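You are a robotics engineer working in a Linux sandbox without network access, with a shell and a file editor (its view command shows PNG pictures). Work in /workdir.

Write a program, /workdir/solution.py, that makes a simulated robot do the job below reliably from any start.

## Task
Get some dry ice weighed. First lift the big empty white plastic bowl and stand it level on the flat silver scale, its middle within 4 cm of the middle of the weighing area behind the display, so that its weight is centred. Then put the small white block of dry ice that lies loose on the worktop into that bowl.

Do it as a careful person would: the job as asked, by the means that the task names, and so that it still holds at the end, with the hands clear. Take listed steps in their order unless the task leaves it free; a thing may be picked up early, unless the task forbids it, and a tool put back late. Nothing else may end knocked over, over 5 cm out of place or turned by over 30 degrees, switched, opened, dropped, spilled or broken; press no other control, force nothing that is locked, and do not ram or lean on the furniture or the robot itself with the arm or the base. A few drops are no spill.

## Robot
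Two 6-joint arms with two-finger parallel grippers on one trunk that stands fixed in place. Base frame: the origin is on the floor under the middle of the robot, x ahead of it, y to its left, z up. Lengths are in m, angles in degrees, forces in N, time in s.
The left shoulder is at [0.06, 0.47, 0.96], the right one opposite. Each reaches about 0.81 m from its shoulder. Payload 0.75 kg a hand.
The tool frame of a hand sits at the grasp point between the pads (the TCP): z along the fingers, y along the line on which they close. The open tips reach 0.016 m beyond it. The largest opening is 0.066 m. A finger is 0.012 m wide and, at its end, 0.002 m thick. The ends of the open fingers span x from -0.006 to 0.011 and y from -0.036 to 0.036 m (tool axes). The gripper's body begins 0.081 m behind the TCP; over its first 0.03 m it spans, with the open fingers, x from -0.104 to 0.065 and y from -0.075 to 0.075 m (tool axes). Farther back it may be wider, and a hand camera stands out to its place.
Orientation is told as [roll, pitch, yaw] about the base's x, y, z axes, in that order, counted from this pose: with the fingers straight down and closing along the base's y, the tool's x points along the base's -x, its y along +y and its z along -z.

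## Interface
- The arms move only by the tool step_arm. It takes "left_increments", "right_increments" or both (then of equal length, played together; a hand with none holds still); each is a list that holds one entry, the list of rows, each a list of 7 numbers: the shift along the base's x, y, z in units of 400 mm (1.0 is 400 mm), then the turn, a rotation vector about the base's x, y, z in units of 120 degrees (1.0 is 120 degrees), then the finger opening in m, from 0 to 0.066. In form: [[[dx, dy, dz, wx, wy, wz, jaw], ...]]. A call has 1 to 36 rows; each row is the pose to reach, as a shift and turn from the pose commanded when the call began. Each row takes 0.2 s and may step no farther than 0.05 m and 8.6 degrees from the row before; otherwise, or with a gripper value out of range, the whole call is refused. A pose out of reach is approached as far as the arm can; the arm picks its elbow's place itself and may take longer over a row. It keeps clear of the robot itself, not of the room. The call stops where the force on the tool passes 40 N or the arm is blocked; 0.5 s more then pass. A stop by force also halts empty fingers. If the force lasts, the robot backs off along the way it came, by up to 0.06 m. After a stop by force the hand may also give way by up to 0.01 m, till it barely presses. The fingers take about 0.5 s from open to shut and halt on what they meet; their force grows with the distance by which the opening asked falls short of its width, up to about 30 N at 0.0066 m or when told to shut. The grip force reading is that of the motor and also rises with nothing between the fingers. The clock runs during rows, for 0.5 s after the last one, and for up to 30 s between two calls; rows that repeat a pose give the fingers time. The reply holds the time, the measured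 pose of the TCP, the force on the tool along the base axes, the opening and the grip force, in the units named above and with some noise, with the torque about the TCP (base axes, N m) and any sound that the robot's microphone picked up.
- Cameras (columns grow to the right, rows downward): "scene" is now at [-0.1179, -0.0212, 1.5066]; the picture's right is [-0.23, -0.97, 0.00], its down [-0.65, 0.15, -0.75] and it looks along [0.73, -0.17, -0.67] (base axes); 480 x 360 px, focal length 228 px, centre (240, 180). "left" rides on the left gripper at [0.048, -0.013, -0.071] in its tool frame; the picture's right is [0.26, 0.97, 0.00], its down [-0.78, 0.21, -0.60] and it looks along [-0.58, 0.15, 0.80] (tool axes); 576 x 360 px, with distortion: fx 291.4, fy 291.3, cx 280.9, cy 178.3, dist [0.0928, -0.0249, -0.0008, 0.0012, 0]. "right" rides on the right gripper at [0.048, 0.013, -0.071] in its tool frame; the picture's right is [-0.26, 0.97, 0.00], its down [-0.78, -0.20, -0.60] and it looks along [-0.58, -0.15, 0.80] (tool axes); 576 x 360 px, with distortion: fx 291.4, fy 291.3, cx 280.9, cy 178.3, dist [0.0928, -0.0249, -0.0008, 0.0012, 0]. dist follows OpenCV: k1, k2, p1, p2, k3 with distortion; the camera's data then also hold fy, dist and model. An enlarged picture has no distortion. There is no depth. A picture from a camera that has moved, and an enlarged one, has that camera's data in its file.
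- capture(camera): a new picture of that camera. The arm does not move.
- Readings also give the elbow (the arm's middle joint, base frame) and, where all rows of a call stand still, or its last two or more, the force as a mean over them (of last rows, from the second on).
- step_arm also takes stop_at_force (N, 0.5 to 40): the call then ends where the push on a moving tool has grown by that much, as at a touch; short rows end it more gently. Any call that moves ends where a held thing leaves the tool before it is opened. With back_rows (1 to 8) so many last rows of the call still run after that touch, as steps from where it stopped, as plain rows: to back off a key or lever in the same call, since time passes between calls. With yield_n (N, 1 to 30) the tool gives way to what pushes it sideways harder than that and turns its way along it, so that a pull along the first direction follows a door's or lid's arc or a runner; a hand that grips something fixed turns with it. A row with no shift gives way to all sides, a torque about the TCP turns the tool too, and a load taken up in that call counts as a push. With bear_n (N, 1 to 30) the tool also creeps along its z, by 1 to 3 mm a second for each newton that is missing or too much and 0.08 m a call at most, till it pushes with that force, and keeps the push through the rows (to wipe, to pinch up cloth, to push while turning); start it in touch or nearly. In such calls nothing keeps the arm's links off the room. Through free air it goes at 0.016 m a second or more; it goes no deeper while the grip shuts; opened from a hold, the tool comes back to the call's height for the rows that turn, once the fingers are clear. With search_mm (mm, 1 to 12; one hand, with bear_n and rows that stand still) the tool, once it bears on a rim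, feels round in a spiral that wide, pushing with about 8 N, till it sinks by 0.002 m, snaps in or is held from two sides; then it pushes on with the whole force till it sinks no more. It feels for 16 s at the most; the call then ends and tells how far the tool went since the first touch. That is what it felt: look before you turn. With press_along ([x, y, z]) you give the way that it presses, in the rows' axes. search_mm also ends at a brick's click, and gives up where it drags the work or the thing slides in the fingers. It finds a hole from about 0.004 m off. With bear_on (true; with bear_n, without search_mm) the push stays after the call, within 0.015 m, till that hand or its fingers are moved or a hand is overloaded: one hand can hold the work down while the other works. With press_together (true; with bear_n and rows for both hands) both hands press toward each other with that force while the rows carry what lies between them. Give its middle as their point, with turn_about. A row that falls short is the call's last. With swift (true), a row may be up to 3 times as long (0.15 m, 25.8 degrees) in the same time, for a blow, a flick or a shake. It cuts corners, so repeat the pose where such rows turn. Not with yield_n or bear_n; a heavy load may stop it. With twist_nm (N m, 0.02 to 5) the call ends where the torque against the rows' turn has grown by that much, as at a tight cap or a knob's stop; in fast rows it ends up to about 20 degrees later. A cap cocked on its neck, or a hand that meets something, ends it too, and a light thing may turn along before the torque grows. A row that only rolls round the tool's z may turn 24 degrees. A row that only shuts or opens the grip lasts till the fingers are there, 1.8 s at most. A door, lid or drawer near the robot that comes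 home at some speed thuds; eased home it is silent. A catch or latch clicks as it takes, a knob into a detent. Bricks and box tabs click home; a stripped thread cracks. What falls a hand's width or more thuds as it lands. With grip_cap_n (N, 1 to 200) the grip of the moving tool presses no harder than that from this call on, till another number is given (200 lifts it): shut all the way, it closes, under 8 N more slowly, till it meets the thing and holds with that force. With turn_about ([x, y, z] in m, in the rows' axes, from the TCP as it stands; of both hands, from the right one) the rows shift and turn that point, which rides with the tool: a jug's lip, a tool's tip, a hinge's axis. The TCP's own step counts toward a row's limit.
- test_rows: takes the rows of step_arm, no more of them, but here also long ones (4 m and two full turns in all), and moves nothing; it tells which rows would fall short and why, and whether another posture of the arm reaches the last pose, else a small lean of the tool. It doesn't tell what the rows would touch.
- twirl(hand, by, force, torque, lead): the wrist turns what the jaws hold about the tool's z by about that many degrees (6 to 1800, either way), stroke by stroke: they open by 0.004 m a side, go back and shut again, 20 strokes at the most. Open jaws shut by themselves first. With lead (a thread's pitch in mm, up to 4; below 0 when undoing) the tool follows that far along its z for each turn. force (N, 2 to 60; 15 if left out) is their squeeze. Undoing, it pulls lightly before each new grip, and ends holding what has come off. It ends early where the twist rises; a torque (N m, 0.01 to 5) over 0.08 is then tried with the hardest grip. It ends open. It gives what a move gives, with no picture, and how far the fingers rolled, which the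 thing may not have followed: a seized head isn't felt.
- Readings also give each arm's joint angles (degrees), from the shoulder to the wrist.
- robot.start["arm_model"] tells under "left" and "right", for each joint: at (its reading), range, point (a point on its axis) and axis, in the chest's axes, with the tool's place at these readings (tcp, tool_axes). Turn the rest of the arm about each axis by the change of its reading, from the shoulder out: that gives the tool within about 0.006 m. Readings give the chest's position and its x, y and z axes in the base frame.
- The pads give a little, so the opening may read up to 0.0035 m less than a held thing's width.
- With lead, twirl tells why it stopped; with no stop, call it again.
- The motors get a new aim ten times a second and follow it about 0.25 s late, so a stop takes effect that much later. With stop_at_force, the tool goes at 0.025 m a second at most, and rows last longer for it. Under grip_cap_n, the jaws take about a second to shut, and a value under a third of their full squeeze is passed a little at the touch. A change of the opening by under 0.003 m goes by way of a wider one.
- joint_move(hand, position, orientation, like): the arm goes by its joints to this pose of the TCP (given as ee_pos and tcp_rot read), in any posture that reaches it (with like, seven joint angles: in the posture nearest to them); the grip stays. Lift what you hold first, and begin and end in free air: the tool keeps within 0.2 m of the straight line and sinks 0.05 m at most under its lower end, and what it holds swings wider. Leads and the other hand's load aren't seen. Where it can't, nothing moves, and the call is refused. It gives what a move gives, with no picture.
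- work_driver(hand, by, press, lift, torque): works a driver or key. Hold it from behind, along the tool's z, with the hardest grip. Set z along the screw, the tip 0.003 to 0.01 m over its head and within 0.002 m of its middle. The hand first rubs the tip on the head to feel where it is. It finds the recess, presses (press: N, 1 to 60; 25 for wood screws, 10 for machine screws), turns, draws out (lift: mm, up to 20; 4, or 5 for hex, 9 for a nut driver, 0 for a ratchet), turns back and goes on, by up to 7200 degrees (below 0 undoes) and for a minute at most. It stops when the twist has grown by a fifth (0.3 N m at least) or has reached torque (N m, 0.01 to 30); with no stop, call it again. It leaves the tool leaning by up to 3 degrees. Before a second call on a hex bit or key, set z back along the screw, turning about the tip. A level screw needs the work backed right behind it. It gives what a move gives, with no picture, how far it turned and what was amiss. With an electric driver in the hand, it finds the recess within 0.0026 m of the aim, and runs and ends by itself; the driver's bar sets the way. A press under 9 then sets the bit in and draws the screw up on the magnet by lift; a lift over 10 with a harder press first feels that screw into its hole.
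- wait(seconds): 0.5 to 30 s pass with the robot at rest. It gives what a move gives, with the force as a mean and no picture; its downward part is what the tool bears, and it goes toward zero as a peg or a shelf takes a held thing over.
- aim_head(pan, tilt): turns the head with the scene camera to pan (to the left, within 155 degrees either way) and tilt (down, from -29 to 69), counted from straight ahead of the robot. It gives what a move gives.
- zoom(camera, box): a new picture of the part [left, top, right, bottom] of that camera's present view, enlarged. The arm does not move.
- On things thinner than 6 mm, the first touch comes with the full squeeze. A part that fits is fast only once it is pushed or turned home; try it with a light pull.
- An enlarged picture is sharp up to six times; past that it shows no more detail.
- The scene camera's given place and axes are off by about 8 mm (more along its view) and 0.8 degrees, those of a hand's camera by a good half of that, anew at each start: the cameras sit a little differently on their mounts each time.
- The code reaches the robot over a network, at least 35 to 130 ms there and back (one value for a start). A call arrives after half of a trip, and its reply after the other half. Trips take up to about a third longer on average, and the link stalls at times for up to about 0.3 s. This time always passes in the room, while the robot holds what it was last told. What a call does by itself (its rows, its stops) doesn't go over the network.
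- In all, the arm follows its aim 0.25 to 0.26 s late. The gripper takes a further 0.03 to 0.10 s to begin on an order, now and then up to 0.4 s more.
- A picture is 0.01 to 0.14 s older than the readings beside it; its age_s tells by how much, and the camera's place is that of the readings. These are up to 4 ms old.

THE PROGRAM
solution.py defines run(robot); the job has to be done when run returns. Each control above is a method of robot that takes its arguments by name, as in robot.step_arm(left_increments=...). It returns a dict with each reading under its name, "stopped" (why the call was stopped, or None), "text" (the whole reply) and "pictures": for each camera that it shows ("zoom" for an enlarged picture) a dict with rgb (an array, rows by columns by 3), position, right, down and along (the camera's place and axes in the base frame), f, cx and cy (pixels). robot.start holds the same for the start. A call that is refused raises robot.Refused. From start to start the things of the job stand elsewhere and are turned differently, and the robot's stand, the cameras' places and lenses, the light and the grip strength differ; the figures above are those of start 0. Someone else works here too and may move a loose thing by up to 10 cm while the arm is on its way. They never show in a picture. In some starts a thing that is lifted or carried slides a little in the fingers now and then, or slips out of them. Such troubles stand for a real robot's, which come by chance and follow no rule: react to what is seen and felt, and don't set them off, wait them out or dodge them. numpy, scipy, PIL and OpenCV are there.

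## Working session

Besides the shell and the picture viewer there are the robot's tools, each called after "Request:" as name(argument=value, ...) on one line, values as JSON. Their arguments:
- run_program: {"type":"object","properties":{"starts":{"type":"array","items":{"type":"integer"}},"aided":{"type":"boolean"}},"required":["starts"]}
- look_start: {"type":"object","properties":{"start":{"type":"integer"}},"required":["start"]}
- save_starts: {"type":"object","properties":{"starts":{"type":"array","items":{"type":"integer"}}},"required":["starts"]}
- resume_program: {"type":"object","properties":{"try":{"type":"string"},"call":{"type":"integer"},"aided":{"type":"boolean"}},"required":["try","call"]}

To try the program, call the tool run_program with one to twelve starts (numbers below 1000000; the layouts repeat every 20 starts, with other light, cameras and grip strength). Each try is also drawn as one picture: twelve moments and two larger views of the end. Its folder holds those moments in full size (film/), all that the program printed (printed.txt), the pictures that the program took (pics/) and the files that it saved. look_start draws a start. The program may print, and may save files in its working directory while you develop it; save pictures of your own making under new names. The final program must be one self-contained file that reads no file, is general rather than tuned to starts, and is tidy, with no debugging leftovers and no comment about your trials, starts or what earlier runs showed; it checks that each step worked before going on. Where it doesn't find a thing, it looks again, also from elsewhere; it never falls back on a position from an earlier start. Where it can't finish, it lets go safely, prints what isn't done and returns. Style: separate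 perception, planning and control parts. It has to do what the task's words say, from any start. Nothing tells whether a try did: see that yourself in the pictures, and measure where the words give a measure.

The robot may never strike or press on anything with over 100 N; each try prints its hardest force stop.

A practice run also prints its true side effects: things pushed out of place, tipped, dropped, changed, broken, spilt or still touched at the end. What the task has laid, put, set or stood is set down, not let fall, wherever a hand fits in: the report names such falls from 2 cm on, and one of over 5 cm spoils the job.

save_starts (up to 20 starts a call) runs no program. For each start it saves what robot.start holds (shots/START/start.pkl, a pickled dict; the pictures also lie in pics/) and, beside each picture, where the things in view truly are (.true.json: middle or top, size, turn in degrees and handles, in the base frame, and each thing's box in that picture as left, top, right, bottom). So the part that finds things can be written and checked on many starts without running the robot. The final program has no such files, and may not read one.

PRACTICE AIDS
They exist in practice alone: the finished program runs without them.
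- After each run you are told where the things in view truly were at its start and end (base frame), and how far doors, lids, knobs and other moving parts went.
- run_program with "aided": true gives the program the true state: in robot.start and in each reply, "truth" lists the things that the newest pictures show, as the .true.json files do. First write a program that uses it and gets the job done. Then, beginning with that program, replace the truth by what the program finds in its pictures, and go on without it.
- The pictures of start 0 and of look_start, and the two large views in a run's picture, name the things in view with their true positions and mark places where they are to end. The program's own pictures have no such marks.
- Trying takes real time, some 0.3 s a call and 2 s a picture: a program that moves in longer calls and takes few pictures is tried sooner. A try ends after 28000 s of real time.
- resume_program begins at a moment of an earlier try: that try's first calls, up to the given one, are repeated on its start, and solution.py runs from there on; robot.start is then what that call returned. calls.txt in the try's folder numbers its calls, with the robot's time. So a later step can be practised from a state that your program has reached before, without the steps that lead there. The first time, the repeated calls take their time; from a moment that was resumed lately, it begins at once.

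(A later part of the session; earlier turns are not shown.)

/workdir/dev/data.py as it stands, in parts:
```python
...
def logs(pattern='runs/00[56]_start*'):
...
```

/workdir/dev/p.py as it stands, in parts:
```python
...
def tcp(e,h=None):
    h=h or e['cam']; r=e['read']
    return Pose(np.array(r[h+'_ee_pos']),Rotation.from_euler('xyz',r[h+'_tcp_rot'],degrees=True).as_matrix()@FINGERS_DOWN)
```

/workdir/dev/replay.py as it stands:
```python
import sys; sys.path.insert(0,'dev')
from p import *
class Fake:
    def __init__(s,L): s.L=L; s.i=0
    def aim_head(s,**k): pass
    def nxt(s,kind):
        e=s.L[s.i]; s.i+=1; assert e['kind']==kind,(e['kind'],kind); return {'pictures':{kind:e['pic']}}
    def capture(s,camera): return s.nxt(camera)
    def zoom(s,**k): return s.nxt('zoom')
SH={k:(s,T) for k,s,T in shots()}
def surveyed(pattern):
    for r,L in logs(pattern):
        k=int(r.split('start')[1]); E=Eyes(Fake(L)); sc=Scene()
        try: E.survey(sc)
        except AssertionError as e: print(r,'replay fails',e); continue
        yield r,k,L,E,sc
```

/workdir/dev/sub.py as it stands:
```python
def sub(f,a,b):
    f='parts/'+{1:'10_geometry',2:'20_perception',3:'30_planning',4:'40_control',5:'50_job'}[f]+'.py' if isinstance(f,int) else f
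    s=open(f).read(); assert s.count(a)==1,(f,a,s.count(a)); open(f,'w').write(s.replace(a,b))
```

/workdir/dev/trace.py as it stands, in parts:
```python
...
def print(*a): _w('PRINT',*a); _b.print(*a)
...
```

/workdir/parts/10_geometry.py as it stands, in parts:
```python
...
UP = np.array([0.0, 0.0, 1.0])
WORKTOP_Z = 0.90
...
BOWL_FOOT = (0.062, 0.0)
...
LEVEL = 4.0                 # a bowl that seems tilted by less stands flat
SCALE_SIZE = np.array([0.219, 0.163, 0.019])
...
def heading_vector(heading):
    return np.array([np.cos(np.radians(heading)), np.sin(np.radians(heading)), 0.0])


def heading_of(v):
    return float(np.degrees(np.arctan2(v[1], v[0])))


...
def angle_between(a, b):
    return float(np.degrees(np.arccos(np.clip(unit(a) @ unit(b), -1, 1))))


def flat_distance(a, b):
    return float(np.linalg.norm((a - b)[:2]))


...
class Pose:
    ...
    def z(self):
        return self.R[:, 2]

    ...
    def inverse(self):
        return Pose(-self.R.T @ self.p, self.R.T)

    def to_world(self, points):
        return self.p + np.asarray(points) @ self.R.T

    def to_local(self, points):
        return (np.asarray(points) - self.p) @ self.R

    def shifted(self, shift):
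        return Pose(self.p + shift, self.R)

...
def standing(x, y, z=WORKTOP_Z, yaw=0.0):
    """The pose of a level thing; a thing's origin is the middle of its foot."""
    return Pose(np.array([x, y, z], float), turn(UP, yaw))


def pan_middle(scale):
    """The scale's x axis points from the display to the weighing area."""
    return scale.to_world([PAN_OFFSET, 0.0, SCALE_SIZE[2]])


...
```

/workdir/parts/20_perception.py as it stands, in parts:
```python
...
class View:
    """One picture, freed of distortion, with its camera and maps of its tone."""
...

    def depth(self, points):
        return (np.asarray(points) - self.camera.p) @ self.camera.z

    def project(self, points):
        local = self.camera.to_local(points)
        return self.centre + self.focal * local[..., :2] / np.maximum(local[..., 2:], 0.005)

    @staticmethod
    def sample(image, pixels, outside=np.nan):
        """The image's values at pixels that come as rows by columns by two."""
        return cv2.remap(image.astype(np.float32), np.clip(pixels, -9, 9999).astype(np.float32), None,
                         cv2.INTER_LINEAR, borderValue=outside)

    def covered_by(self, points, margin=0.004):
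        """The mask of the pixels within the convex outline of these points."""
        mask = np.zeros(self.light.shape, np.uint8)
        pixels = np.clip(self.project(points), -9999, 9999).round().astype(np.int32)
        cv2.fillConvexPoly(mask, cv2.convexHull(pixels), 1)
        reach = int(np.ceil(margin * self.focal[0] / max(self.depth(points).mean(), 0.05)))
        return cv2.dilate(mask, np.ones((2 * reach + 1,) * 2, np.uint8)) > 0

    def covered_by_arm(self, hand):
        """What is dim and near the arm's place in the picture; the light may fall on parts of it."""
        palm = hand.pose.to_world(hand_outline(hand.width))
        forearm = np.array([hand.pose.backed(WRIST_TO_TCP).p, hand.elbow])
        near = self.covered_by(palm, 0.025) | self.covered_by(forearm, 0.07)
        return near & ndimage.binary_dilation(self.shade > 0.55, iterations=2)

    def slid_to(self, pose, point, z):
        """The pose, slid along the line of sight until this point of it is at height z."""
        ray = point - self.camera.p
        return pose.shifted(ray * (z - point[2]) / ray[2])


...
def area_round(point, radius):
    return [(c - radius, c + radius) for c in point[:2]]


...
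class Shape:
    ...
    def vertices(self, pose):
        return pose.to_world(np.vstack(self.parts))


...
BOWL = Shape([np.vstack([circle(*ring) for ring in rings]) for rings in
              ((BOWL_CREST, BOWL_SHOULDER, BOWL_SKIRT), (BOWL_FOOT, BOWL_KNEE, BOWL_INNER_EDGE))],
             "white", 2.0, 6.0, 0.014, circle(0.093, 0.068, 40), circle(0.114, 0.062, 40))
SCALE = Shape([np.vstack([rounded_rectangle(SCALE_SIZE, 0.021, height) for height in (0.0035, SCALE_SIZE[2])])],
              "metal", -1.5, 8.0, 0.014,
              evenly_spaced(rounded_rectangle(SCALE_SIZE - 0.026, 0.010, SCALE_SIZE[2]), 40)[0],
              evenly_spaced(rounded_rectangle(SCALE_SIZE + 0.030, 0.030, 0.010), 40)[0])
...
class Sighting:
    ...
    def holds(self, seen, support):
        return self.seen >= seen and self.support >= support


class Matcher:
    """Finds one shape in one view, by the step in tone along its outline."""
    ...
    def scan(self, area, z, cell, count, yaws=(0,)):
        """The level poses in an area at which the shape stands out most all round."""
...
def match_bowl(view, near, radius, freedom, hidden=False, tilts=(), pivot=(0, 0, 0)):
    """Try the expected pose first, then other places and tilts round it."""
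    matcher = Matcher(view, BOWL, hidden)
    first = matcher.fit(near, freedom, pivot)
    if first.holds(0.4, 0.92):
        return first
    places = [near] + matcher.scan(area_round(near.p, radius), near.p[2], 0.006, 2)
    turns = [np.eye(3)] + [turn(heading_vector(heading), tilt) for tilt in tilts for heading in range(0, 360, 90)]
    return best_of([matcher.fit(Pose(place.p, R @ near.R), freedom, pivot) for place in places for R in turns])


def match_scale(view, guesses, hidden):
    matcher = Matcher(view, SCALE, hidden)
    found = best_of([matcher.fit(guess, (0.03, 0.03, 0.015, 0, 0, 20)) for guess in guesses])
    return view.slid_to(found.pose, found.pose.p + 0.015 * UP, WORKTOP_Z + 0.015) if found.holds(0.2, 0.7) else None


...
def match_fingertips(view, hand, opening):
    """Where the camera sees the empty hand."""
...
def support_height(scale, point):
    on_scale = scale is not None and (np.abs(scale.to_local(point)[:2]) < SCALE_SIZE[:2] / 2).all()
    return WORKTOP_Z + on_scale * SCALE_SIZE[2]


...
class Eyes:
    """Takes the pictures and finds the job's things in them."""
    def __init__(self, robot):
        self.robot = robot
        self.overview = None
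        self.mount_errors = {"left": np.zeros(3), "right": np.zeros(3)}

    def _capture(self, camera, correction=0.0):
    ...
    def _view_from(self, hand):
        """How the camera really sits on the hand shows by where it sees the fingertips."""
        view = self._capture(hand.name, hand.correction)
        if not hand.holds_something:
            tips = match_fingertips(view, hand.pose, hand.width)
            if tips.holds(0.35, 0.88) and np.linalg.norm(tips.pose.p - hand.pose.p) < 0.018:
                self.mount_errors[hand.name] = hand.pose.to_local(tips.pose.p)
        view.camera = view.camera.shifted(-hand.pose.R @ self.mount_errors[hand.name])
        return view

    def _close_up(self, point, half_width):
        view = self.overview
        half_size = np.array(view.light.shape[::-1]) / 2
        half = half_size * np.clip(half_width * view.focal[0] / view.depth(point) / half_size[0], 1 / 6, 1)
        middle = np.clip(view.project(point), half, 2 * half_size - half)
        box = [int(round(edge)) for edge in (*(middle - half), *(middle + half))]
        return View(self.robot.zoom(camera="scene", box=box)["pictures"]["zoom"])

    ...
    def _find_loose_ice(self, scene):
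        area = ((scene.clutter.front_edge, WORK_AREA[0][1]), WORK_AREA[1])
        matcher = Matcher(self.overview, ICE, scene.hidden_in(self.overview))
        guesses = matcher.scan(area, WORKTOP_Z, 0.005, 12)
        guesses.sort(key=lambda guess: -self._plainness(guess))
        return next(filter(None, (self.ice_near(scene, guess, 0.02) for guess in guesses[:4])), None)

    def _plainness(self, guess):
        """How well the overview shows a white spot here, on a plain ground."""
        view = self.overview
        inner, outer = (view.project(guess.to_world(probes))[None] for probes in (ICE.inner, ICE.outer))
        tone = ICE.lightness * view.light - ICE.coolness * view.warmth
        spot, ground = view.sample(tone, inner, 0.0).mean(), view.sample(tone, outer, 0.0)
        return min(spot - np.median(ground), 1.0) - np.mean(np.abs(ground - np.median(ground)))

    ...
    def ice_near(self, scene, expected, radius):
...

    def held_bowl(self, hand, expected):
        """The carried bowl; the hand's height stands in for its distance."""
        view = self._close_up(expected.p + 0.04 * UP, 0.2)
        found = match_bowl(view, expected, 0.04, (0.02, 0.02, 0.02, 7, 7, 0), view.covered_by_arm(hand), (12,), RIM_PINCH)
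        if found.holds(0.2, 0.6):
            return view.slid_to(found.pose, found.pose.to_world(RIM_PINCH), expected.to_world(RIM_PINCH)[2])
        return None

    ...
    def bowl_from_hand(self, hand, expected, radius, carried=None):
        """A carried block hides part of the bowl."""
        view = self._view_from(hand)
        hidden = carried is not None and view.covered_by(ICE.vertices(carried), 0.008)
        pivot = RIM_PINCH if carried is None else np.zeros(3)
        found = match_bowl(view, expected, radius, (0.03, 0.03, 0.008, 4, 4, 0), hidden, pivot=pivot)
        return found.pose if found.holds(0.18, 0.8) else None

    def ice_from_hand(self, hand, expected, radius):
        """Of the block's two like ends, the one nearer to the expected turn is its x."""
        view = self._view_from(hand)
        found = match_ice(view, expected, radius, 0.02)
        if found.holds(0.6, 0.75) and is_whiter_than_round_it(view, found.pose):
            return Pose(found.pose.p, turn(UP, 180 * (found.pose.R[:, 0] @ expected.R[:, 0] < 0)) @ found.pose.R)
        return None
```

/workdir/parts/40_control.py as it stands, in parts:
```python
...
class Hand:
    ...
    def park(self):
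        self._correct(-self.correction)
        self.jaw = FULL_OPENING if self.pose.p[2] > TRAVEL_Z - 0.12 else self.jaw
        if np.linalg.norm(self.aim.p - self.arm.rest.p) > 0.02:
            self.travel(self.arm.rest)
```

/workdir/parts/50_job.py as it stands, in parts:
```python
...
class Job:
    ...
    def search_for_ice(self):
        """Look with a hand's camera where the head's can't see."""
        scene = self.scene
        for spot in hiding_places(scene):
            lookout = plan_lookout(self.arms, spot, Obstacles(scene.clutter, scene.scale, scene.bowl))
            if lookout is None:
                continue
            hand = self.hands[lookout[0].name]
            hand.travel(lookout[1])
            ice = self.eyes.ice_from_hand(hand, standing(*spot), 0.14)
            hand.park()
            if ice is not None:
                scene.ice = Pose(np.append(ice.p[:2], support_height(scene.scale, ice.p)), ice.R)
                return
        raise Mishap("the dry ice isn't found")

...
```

```bash
cd /workdir && cat > /tmp/e7.py <<'EOF'
import sys,re; sys.path.insert(0,'dev')
from sub import sub
sub(2,'''    """Try the expected pose first, then other places and tilts round it."""''','''    """Try the expected pose first, then other places, heights and tilts round it."""''')
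sub(2,'''    places = [near] + matcher.scan(area_round(near.p, radius), near.p[2], 0.006, 2)
''','''    places = [place for level in (near.shifted(rise * UP) for rise in (0, -0.018, 0.018))
              for place in [level] + matcher.scan(area_round(level.p, radius), level.p[2], 0.006, 2)]
''')
sub(2,"(0.03, 0.03, 0.008, 4, 4, 0), hidden, pivot=pivot)","(0.03, 0.03, 0.012, 4, 4, 0), hidden, pivot=pivot)")
sub(2,'''        self.mount_errors = {"left": np.zeros(3), "right": np.zeros(3)}
''','''        self.height_error = 0.0     # of the head camera
        self.fingertips = dict.fromkeys(("left", "right"), Sighting(standing(0, 0, 0), support=0.7))
''')
sub(2,'''            tips = match_fingertips(view, hand.pose, hand.width)
            if tips.holds(0.35, 0.88) and np.linalg.norm(tips.pose.p - hand.pose.p) < 0.018:
                self.mount_errors[hand.name] = hand.pose.to_local(tips.pose.p)
        view.camera = view.camera.shifted(-hand.pose.R @ self.mount_errors[hand.name])
''','''            tips = match_fingertips(view, hand.pose, hand.width)
            tips.pose = hand.pose.inverse() @ tips.pose
            if tips.holds(0.35, self.fingertips[hand.name].support - 0.02) and np.linalg.norm(tips.pose.p) < 0.018:
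                self.fingertips[hand.name] = tips
        view.camera = view.camera.shifted(-hand.pose.R @ self.fingertips[hand.name].pose.p)
''')
sub(2,'''    @staticmethod
    def _at_rest(view, bowl, scale):
        """A picture tells direction better than distance, so the bowl is slid onto what bears it."""
        rise = BOWL_FOOT[0] * np.linalg.norm(bowl.z[:2]) if angle_between(bowl.z, UP) > LEVEL else 0.0
        middle = bowl.to_world([0, 0, 0.05])
        high = view.slid_to(bowl, middle, WORKTOP_Z + SCALE_SIZE[2] + 0.05)
        rest = view.slid_to(bowl, middle, (WORKTOP_Z + rise if rise else support_height(scale, high.p)) + 0.05)
        return rest if rise else standing(*rest.p)
''','''    def _at_rest(self, view, bowl, scale):
        """A picture tells direction better than distance, so a level bowl is slid onto what bears it.

        A tilted one is slid by as much as a level one was.
        """
        middle = bowl.to_world([0, 0, 0.05])
        if angle_between(bowl.z, UP) > LEVEL:
            return view.slid_to(bowl, middle, middle[2] - self.height_error)
        high = view.slid_to(bowl, middle, WORKTOP_Z + SCALE_SIZE[2] + 0.05)
        rest = view.slid_to(bowl, middle, support_height(scale, high.p) + 0.05)
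        self.height_error = bowl.p[2] - rest.p[2]
        return standing(*rest.p)
''')
sub(2,'''        guesses.sort(key=lambda guess: -self._plainness(guess))
        return next(filter(None, (self.ice_near(scene, guess, 0.02) for guess in guesses[:4])), None)
''','''        guesses = sorted(guesses, key=self._plainness, reverse=True)[:4] + [scene.ice] * (scene.ice is not None)
        return next(filter(None, (self.ice_near(scene, guess, 0.03) for guess in guesses)), None)
''')
sub(2,'''    def held_bowl(self, hand, expected):''','''    def scale_near(self, hand, expected, bowl):
        view = self._close_up(expected.p, 0.24)
        hidden = view.covered_by(BOWL.vertices(bowl), 0.008) | view.covered_by_arm(hand)
        yaws = heading_of(expected.R[:, 0]) + np.arange(-30, 31, 10)
        return match_scale(view, [expected], hidden) or match_scale(
            view, Matcher(view, SCALE, hidden).scan(area_round(expected.p, 0.12), WORKTOP_Z, 0.008, 3, yaws), hidden)

    def held_bowl(self, hand, expected):''')
sub(5,'''            ice = self.eyes.ice_from_hand(hand, standing(*spot), 0.14)
            hand.park()
''','''            ice = self.eyes.ice_from_hand(hand, standing(*spot), 0.14)
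            bowl = ice and self.eyes.bowl_from_hand(hand, scene.bowl, 0.05)
            if bowl is not None:
                ice = ice.shifted(scene.bowl.p - bowl.p)
            hand.park()
''')
EOF
python /tmp/e7.py; cat > dev/t29.py <<'EOF'
from replay import *
from types import SimpleNamespace as NS
import re
def hand_of(e,h): return NS(pose=tcp(e,h),width=e['read'][h+'_width'],elbow=np.array(e['read'][h+'_elbow']))
rng=np.random.default_rng(0)
for r,L in logs(sys.argv[1]):
    tr=open('runs/'+r+'/trace.txt').read(); o=[]
    m=re.search(r'_find_scale P\(\[(.*?)\] yaw (\S+)',tr); S=standing(*np.array(eval(m[1]))/1000,float(m[2]))
    for m in re.finditer(r'pic (\d+) zoom held_bowl\n.*\n   held_bowl P\(\[(.*?)\] yaw (\S+)',tr):
        e=L[int(m[1])]; h='right' if e['read']['right_width']<.04 else 'left'; H=hand_of(e,h); b=standing(*np.array(eval(m[2]))/1000,float(m[3]))
        E=Eyes(None); E._close_up=lambda *a:View(e['pic'])
        s=E.scale_near(H,S,b); a=rng.uniform(0,360); s2=E.scale_near(H,S.shifted(heading_vector(a)*rng.uniform(.04,.1)),b)
        o.append('/'.join('-' if x is None else '%.0f'%(1000*flat_distance(pan_middle(x),pan_middle(S))) for x in(s,s2)))
    print(r[-2:],' '.join(o))
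EOF
python dev/t29.py 'runs/011*'
```

```text
40 3/1 1/2 2/3 1/1 2/10 2/10 1/2 -/- -/-
41 1/1 1/1 0/1 4/5 1/2 1/1 -/- 0/0
42 3/3 3/4 -/2 1/17 0/0 1/1 -/- -/-
43 1/1 1/1 1/1 8/9 1/38 0/0 -/- -/1
44 3/3 3/3 1/1 6/6 1/8 0/0 4/4 3/2 -/-
45 2/2 2/2 0/0 2/1 0/1 1/20 0/0 -/- -/-
46 0/0 0/1 0/0 2/66 1/9 1/1 1/0 -/-
47 2/2 0/1 3/9 0/51 0/0 -/- -/- -/- -/-
48 6/6 6/6 5/4 -/- -/- 1/15 2/2 -/- -/-
49 3/3 0/0 5/34 1/1 1/1 -/- 3/4
50 2/3 1/1 1/1 1/35 1/1 -/- -/-
51 -/- -/- -/- -/- -/- -/- 3/- 1/1 1/1
```

```bash
cd /workdir && wc -l parts/*.py && cat parts/50_job.py
```

```text
  152 parts/10_geometry.py
  510 parts/20_perception.py
  361 parts/30_planning.py
  142 parts/40_control.py
  208 parts/50_job.py
 1373 total


# =============================================================================
# The job
# =============================================================================

MAX_STEPS = 14
CAMERAS_DIFFER = 0.07   # at most, on the place of one thing


class Stuck(Exception):
    """The job can't be finished."""


class Job:
    def __init__(self, robot):
        self.robot = robot
        self.hands = {name: Hand(robot, name) for name in ("left", "right")}
        self.arms = [hand.arm for hand in self.hands.values()]
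        self.eyes = Eyes(robot)
        self.scene = Scene()
        self.bowl_home = None
        self.tries = []     # each grip that was begun: the thing's place and the plan

    def do(self):
        """Look, do the next step and look again, until the things are seen to be in place."""
        for _ in range(MAX_STEPS):
            try:
                self.clear_hands()
                if not self.eyes.survey(self.scene):
                    raise Stuck("the bowl or the scale can't be found")
                if is_bowl_placed(self.scene) and self.scene.ice_in_bowl:
                    return
                self.next_step()
            except (Mishap, self.robot.Refused) as mishap:
                print(f"Looking again, since {mishap}.")
        raise Stuck("too many steps went wrong")

    def clear_hands(self):
        for hand in self.hands.values():
            hand.let_go()
            hand.park()

    def next_step(self):
        scene = self.scene
        if self.bowl_home is None:
            self.bowl_home = scene.bowl.p
        if not is_bowl_placed(scene):
            if scene.ice_in_view and not scene.ice_in_bowl and is_ice_in_the_way(self.arms, scene):
                self.move_ice(into_bowl=False)
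            else:
                self.move_bowl(bowl_goal(scene.scale, scene.clutter))
            return
        if not scene.ice_in_view:
            self.search_for_ice()
        self.move_ice(into_bowl=True)

    def tried_on(self, thing):
        """The plans already tried on a thing where it is now."""
        return [plan for place, plan in self.tries if flat_distance(place, thing.p) < 0.012]

    @staticmethod
    def make_sure_of(name, expected, by_head, by_hand, looked_again):
        """The head camera tells even a small move; where the arm blocks it, the hand's has to do."""
        if by_hand is None:
            raise Mishap(f"the hand's camera doesn't find the {name}")
        seen, limit = (by_hand, 0.03) if by_head is None else (by_head, 0.015)
        if (flat_distance(by_hand.p, expected.p) > CAMERAS_DIFFER
                or flat_distance(seen.p, expected.p) > limit and not looked_again):
            raise Mishap(f"the {name} isn't where it was")

    @staticmethod
    def close_in(hand, grip_on, thing, look, point=(0, 0, 0)):
        """Bring the fingers round the thing, with one more look half-way."""
        hand.engaged = True
        hand.nudge(grip_on(thing).backed(0.045))
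        seen = look(hand, thing, 0.01)
        if seen is None or flat_distance(seen.p, thing.p) > 0.025:
            raise Mishap("the thing in front of the fingers has gone")
        hand.settle(grip_on(hand.align(seen, thing, point)), speed=SLOW, tries=3)

    # ---- The bowl ----

    def move_bowl(self, goal):
        plan = plan_bowl(self.arms, self.scene, goal, self.tried_on(self.scene.bowl))
        if plan is None:
            raise Stuck("the bowl or its place is out of reach")
        hand = self.hands[plan.arm.name]
        held = self.take_bowl(hand, plan)
        for station in plan.stations:
            held = self.carry_bowl_to(hand, held, station, 0.006 if station is plan.stations[-1] else 0.02)
        landing = Pose(goal, plan.stations[-1].R @ turn([0, 1, 0], LANDING_TILT))
        hand.set_down(hand.arm.leaned_into_reach(landing @ held.inverse()))
        hand.release(RIM_OPENING)
        hand.back_off(RIM_STANDOFF)

    def take_bowl(self, hand, plan):
        """Grip the rim. Returns the bowl's pose in the hand."""
        bowl = Pose(self.scene.bowl.p, turn_between(UP, self.scene.bowl.z) @ plan.stations[0].R)
        looked_again = bool(self.tried_on(bowl))
        self.tries.append((bowl.p, plan))
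        hand.travel(plan.grip(bowl).backed(RIM_STANDOFF))
        seen = self.eyes.bowl_from_hand(hand, bowl, 0.05)
        self.make_sure_of("bowl", bowl, self.eyes.bowl_near(hand, bowl, 0.06), seen, looked_again)
        hand.jaw = RIM_OPENING
        self.close_in(hand, plan.grip, hand.align(seen, bowl, RIM_PINCH), self.eyes.bowl_from_hand, RIM_PINCH)
        hand.grasp(0.006, 0.028)
        return hand.pose.inverse() @ bowl

    def carry_bowl_to(self, hand, held, station, tolerance):
        """Bring the bowl level to a station, by what the head camera sees of it in the hand."""
        for _ in range(3):
            hand.settle(hand.arm.leaned_into_reach(station @ held.inverse()), 0.006, tries=2)
            hand.refuge = hand.pose.shifted(-BOWL_LIFT * UP)
            bowl = self.eyes.held_bowl(hand, hand.pose @ held)
            if bowl is None:
                raise Mishap("the bowl isn't seen in the hand")
            held = hand.pose.inverse() @ bowl
            if (flat_distance(bowl.p, station.p) < tolerance and bowl.p[2] > station.p[2] - 0.008
                    and angle_between(bowl.z, UP) < LEVEL):
                break
        return held

    # ---- The dry ice ----

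    def search_for_ice(self):
        """Look with a hand's camera where the head's can't see."""
        scene = self.scene
        for spot in hiding_places(scene):
            lookout = plan_lookout(self.arms, spot, Obstacles(scene.clutter, scene.scale, scene.bowl))
            if lookout is None:
                continue
            hand = self.hands[lookout[0].name]
            hand.travel(lookout[1])
            ice = self.eyes.ice_from_hand(hand, standing(*spot), 0.14)
            bowl = ice and self.eyes.bowl_from_hand(hand, scene.bowl, 0.05)
            if bowl is not None:
                ice = ice.shifted(scene.bowl.p - bowl.p)
            hand.park()
            if ice is not None:
                scene.ice = Pose(np.append(ice.p[:2], support_height(scene.scale, ice.p)), ice.R)
                return
        raise Mishap("the dry ice isn't found")

    def move_ice(self, into_bowl):
        """Put the block into the bowl, or else down where the bowl will leave room round it."""
        scene, ice = self.scene, self.scene.ice
        obstacles = Obstacles(scene.clutter, scene.scale, scene.bowl)
        plan = plan_ice_pick(self.arms, ice, obstacles, self.tried_on(ice))
        if plan is None:
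            raise Stuck("the dry ice is out of reach")
        if plan.clearance < 0.002 and flat_distance(ice.p, scene.bowl.p) < BOWL_RADIUS + 0.06 and into_bowl:
            self.move_bowl(self.bowl_home)
            return
        hand = self.hands[plan.arm.name]
        seen = self.look_at_ice(hand, plan)

        # With the readings corrected, the arm's reach is known better.
        plan = plan_ice_pick([plan.arm], ice, obstacles, quarters=[plan.quarter])
        landing = plan and (plan_ice_release(plan, ice, obstacles) if into_bowl else plan_ice_parking(plan, scene))
        if landing is None:
            raise Mishap("the dry ice, or a place for it, is out of this arm's reach")
        hand.jaw = plan.opening
        self.close_in(hand, plan.grip, seen, self.eyes.ice_from_hand)
        hand.grasp(0.013, 0.042)
        held = hand.pose.inverse() @ seen

        road = low_road(plan.arm, plan.grip(ice).backed(0.035), landing.over, obstacles)
        hand.fly([pose.shifted(SAG * UP) for pose in road])
        if into_bowl:
            self.look_at_bowl_below(hand, hand.pose @ held)
            landing = plan_ice_release(plan, ice, obstacles, landing.yaw + np.array([0, -15, 15])) or landing
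            hand.nudge(landing.over)
        scene.ice = landing.release @ held
        hand.set_down(landing.release)
        hand.release(hand.width + RELEASE_GAP)
        hand.withdraw([landing.over.shifted(SAG * UP)])

    def look_at_ice(self, hand, plan):
        """Bring the hand's camera over the block and align the hand by it."""
        scene, ice = self.scene, self.scene.ice
        looked_again = bool(self.tried_on(ice))
        self.tries.append((ice.p, plan))
        hand.travel(plan.lookout(ice))
        seen = self.eyes.ice_from_hand(hand, ice, 0.12)
        self.make_sure_of("dry ice", ice, self.eyes.ice_near(scene, ice, 0.06), seen, looked_again)
        return hand.align(seen, ice)

    def look_at_bowl_below(self, hand, carried):
        """Make sure that the bowl still stands on the scale, and align the hand by it."""
        bowl = self.scene.bowl
        by_head = self.eyes.bowl_near(hand, bowl, 0.06)
        by_hand = self.eyes.bowl_from_hand(hand, bowl, 0.04, carried) or by_head
        self.make_sure_of("bowl", bowl, by_head, by_hand, False)
        hand.align(by_hand, bowl)


def run(robot):
    job = Job(robot)
    try:
        job.do()
        print("Done: the bowl stands centred on the scale, with the dry ice in it.")
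    except Stuck as stuck:
        with contextlib.suppress(Mishap, robot.Refused):
            job.clear_hands()
        placed = job.scene.bowl is not None and is_bowl_placed(job.scene)
        left = ["standing the bowl on the scale"] * (not placed) + ["putting the dry ice into the bowl"]
        print(f"Not done, since {stuck}: {', '.join(left)}.")
```

```bash
cd /workdir && cat parts/40_control.py
```

```text
# =============================================================================
# Control
# =============================================================================

ROW_SHIFT, ROW_TURN, MAX_ROWS = 0.4, 120.0, 36
BRISK, CAREFUL, SLOW, CREEP = 0.035, 0.018, 0.008, 0.004    # m a row
SAG = 0.011                                                 # by which a rising arm trails its aim
EMPTY_WIDTH = 0.004
PRESSING = 12.0                                             # N, more than the joints' friction


class Mishap(Exception):
    """A step didn't go as planned; the job looks again and goes on from what it sees."""


class Hand:
    """Moves one hand. Its soft joints trail the aim, so it corrects by the readings."""

    def __init__(self, robot, name):
        self.robot = robot
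        self.name = name
        self.arm = ArmModel(robot.start, name)
        self.correction = np.zeros(3)   # makes the readings agree with the head camera
        self._read(robot.start)
        self.aim = self.pose
        self.jaw = FULL_OPENING
        self.refuge = None      # while it holds a thing: a pose at which that could be let go
        self.engaged = False    # whether its fingers may be round something

    @property
    def holds_something(self):
        return self.refuge is not None

    def _read(self, reply):
        angles = Rotation.from_euler("xyz", reply[f"{self.name}_tcp_rot"], degrees=True)
        self.pose = Pose(reply[f"{self.name}_ee_pos"] + self.correction, angles.as_matrix() @ FINGERS_DOWN)
        self.width = reply[f"{self.name}_width"]
        self.upward_force = reply[f"{self.name}_contact_force"][2]
        self.elbow = np.array(reply[f"{self.name}_elbow"])

    def _correct(self, shift):
        self.correction, self.arm.shoulder = self.correction + shift, self.arm.shoulder + shift
        self.pose, self.aim = self.pose.shifted(shift), self.aim.shifted(shift)
        self.refuge = self.refuge and self.refuge.shifted(shift)

    def align(self, seen, known, point=(0, 0, 0)):
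        """Correct the readings, so that this point of a thing that the hand has seen is at its known place."""
        shift = known.to_world(point) - seen.to_world(point)
        self._correct(shift)
        return seen.shifted(shift)

    def _play(self, poses, **options):
        """Send the poses as rows. Only a stop that the options ask for is no mishap."""
        for first in range(0, len(poses), MAX_ROWS):
            batch = poses[first:first + MAX_ROWS]
            rows = [[*map(float, (pose.p - self.aim.p) / ROW_SHIFT),
                     *map(float, self.aim.turn_to(pose) / ROW_TURN), self.jaw] for pose in batch]
            reply = self.robot.step_arm(**{f"{self.name}_increments": [rows]}, **options)
            self._read(reply)
            stop = reply["stopped"]
            self.aim = self.pose if stop else batch[-1]
            if self.holds_something and self.width < EMPTY_WIDTH:
                self.refuge = None
                raise Mishap(f"the {self.name} hand lost its hold")
            if stop and options:
                return
            if stop:
                raise Mishap(f"the {self.name} arm stopped: {stop}")

    def go(self, waypoints, speed=BRISK, **options):
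        """Aim through the waypoints, without correcting."""
        self._play(poses_along([self.aim, *waypoints], speed, 7.5), **options)

    def fly(self, waypoints):
        """Go through free air, where the hand may lean as its reach asks."""
        self.go(self.arm.free_path([self.aim, *waypoints], 0.03), CAREFUL)

    def travel(self, target):
        self.go(self.arm.high_road(self.aim, target))

    def nudge(self, target, speed=CAREFUL, **options):
        """Move the aim by what the hand still lacks to be at the target."""
        self.go([Pose(self.aim.p + target.p - self.pose.p, target.R @ self.pose.R.T @ self.aim.R)], speed, **options)

    def settle(self, target, tolerance=0.003, speed=CAREFUL, tries=4):
        """Nudge until the readings are at the target."""
        for _ in range(tries):
            self.nudge(target, speed)
            if np.linalg.norm(target.p - self.pose.p) < tolerance:
                break

    def set_jaw(self, opening):
        self.jaw = float(np.clip(opening, 0, FULL_OPENING))
        self._play([self.aim] * 3)

    def grasp(self, least, most):
        if self.upward_force > PRESSING:    # Fingertips that press on something can't shut freely.
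            self.go([self.aim.shifted((self.pose.p[2] + 0.004 - self.aim.p[2]) * UP)])
        self.set_jaw(0)
        if not least < self.width < most:
            raise Mishap(f"the {self.name} hand shut to {self.width * 1000:.0f} mm, which is no good grip")
        self.refuge = self.pose

    def set_down(self, contact):
        """Lower what the hand holds until it stands; contact is where that should be."""
        self.refuge = contact
        self.settle(contact.shifted(0.012 * UP), 0.004)
        # Friction can pass for a touch. After a stop too far up, it goes on with more force, and then by distance.
        for force in (5, 11):
            self.nudge(contact.shifted(-0.035 * UP), CREEP, stop_at_force=force)
            if self.pose.p[2] < contact.p[2] + 0.006:
                return
        self.nudge(contact.shifted(-0.005 * UP), CREEP)

    def release(self, opening):
        self.refuge = None
        self.set_jaw(opening)

    def back_off(self, distance):
        """Draw the open fingers out along their length."""
        self.withdraw([self.pose.backed(share * distance) for share in (0.35, 1)])

    def withdraw(self, waypoints):
        self.engaged = False
        self.fly([pose.shifted(SAG * UP) for pose in waypoints])

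    def let_go(self):
        """After a mishap: set down what is held and get the fingers clear."""
        if self.holds_something:
            self.fly([Pose(np.append(self.refuge.p[:2], max(self.aim.p[2], self.refuge.p[2])), self.refuge.R)])
            self.set_down(self.refuge)
        if self.engaged:
            self.release(max(self.jaw, self.width + 0.025))
            self.back_off(0.06)

    def park(self):
        self._correct(-self.correction)
        self.jaw = FULL_OPENING if self.pose.p[2] > TRAVEL_Z - 0.12 else self.jaw
        if np.linalg.norm(self.aim.p - self.arm.rest.p) > 0.02:
            self.travel(self.arm.rest)
```

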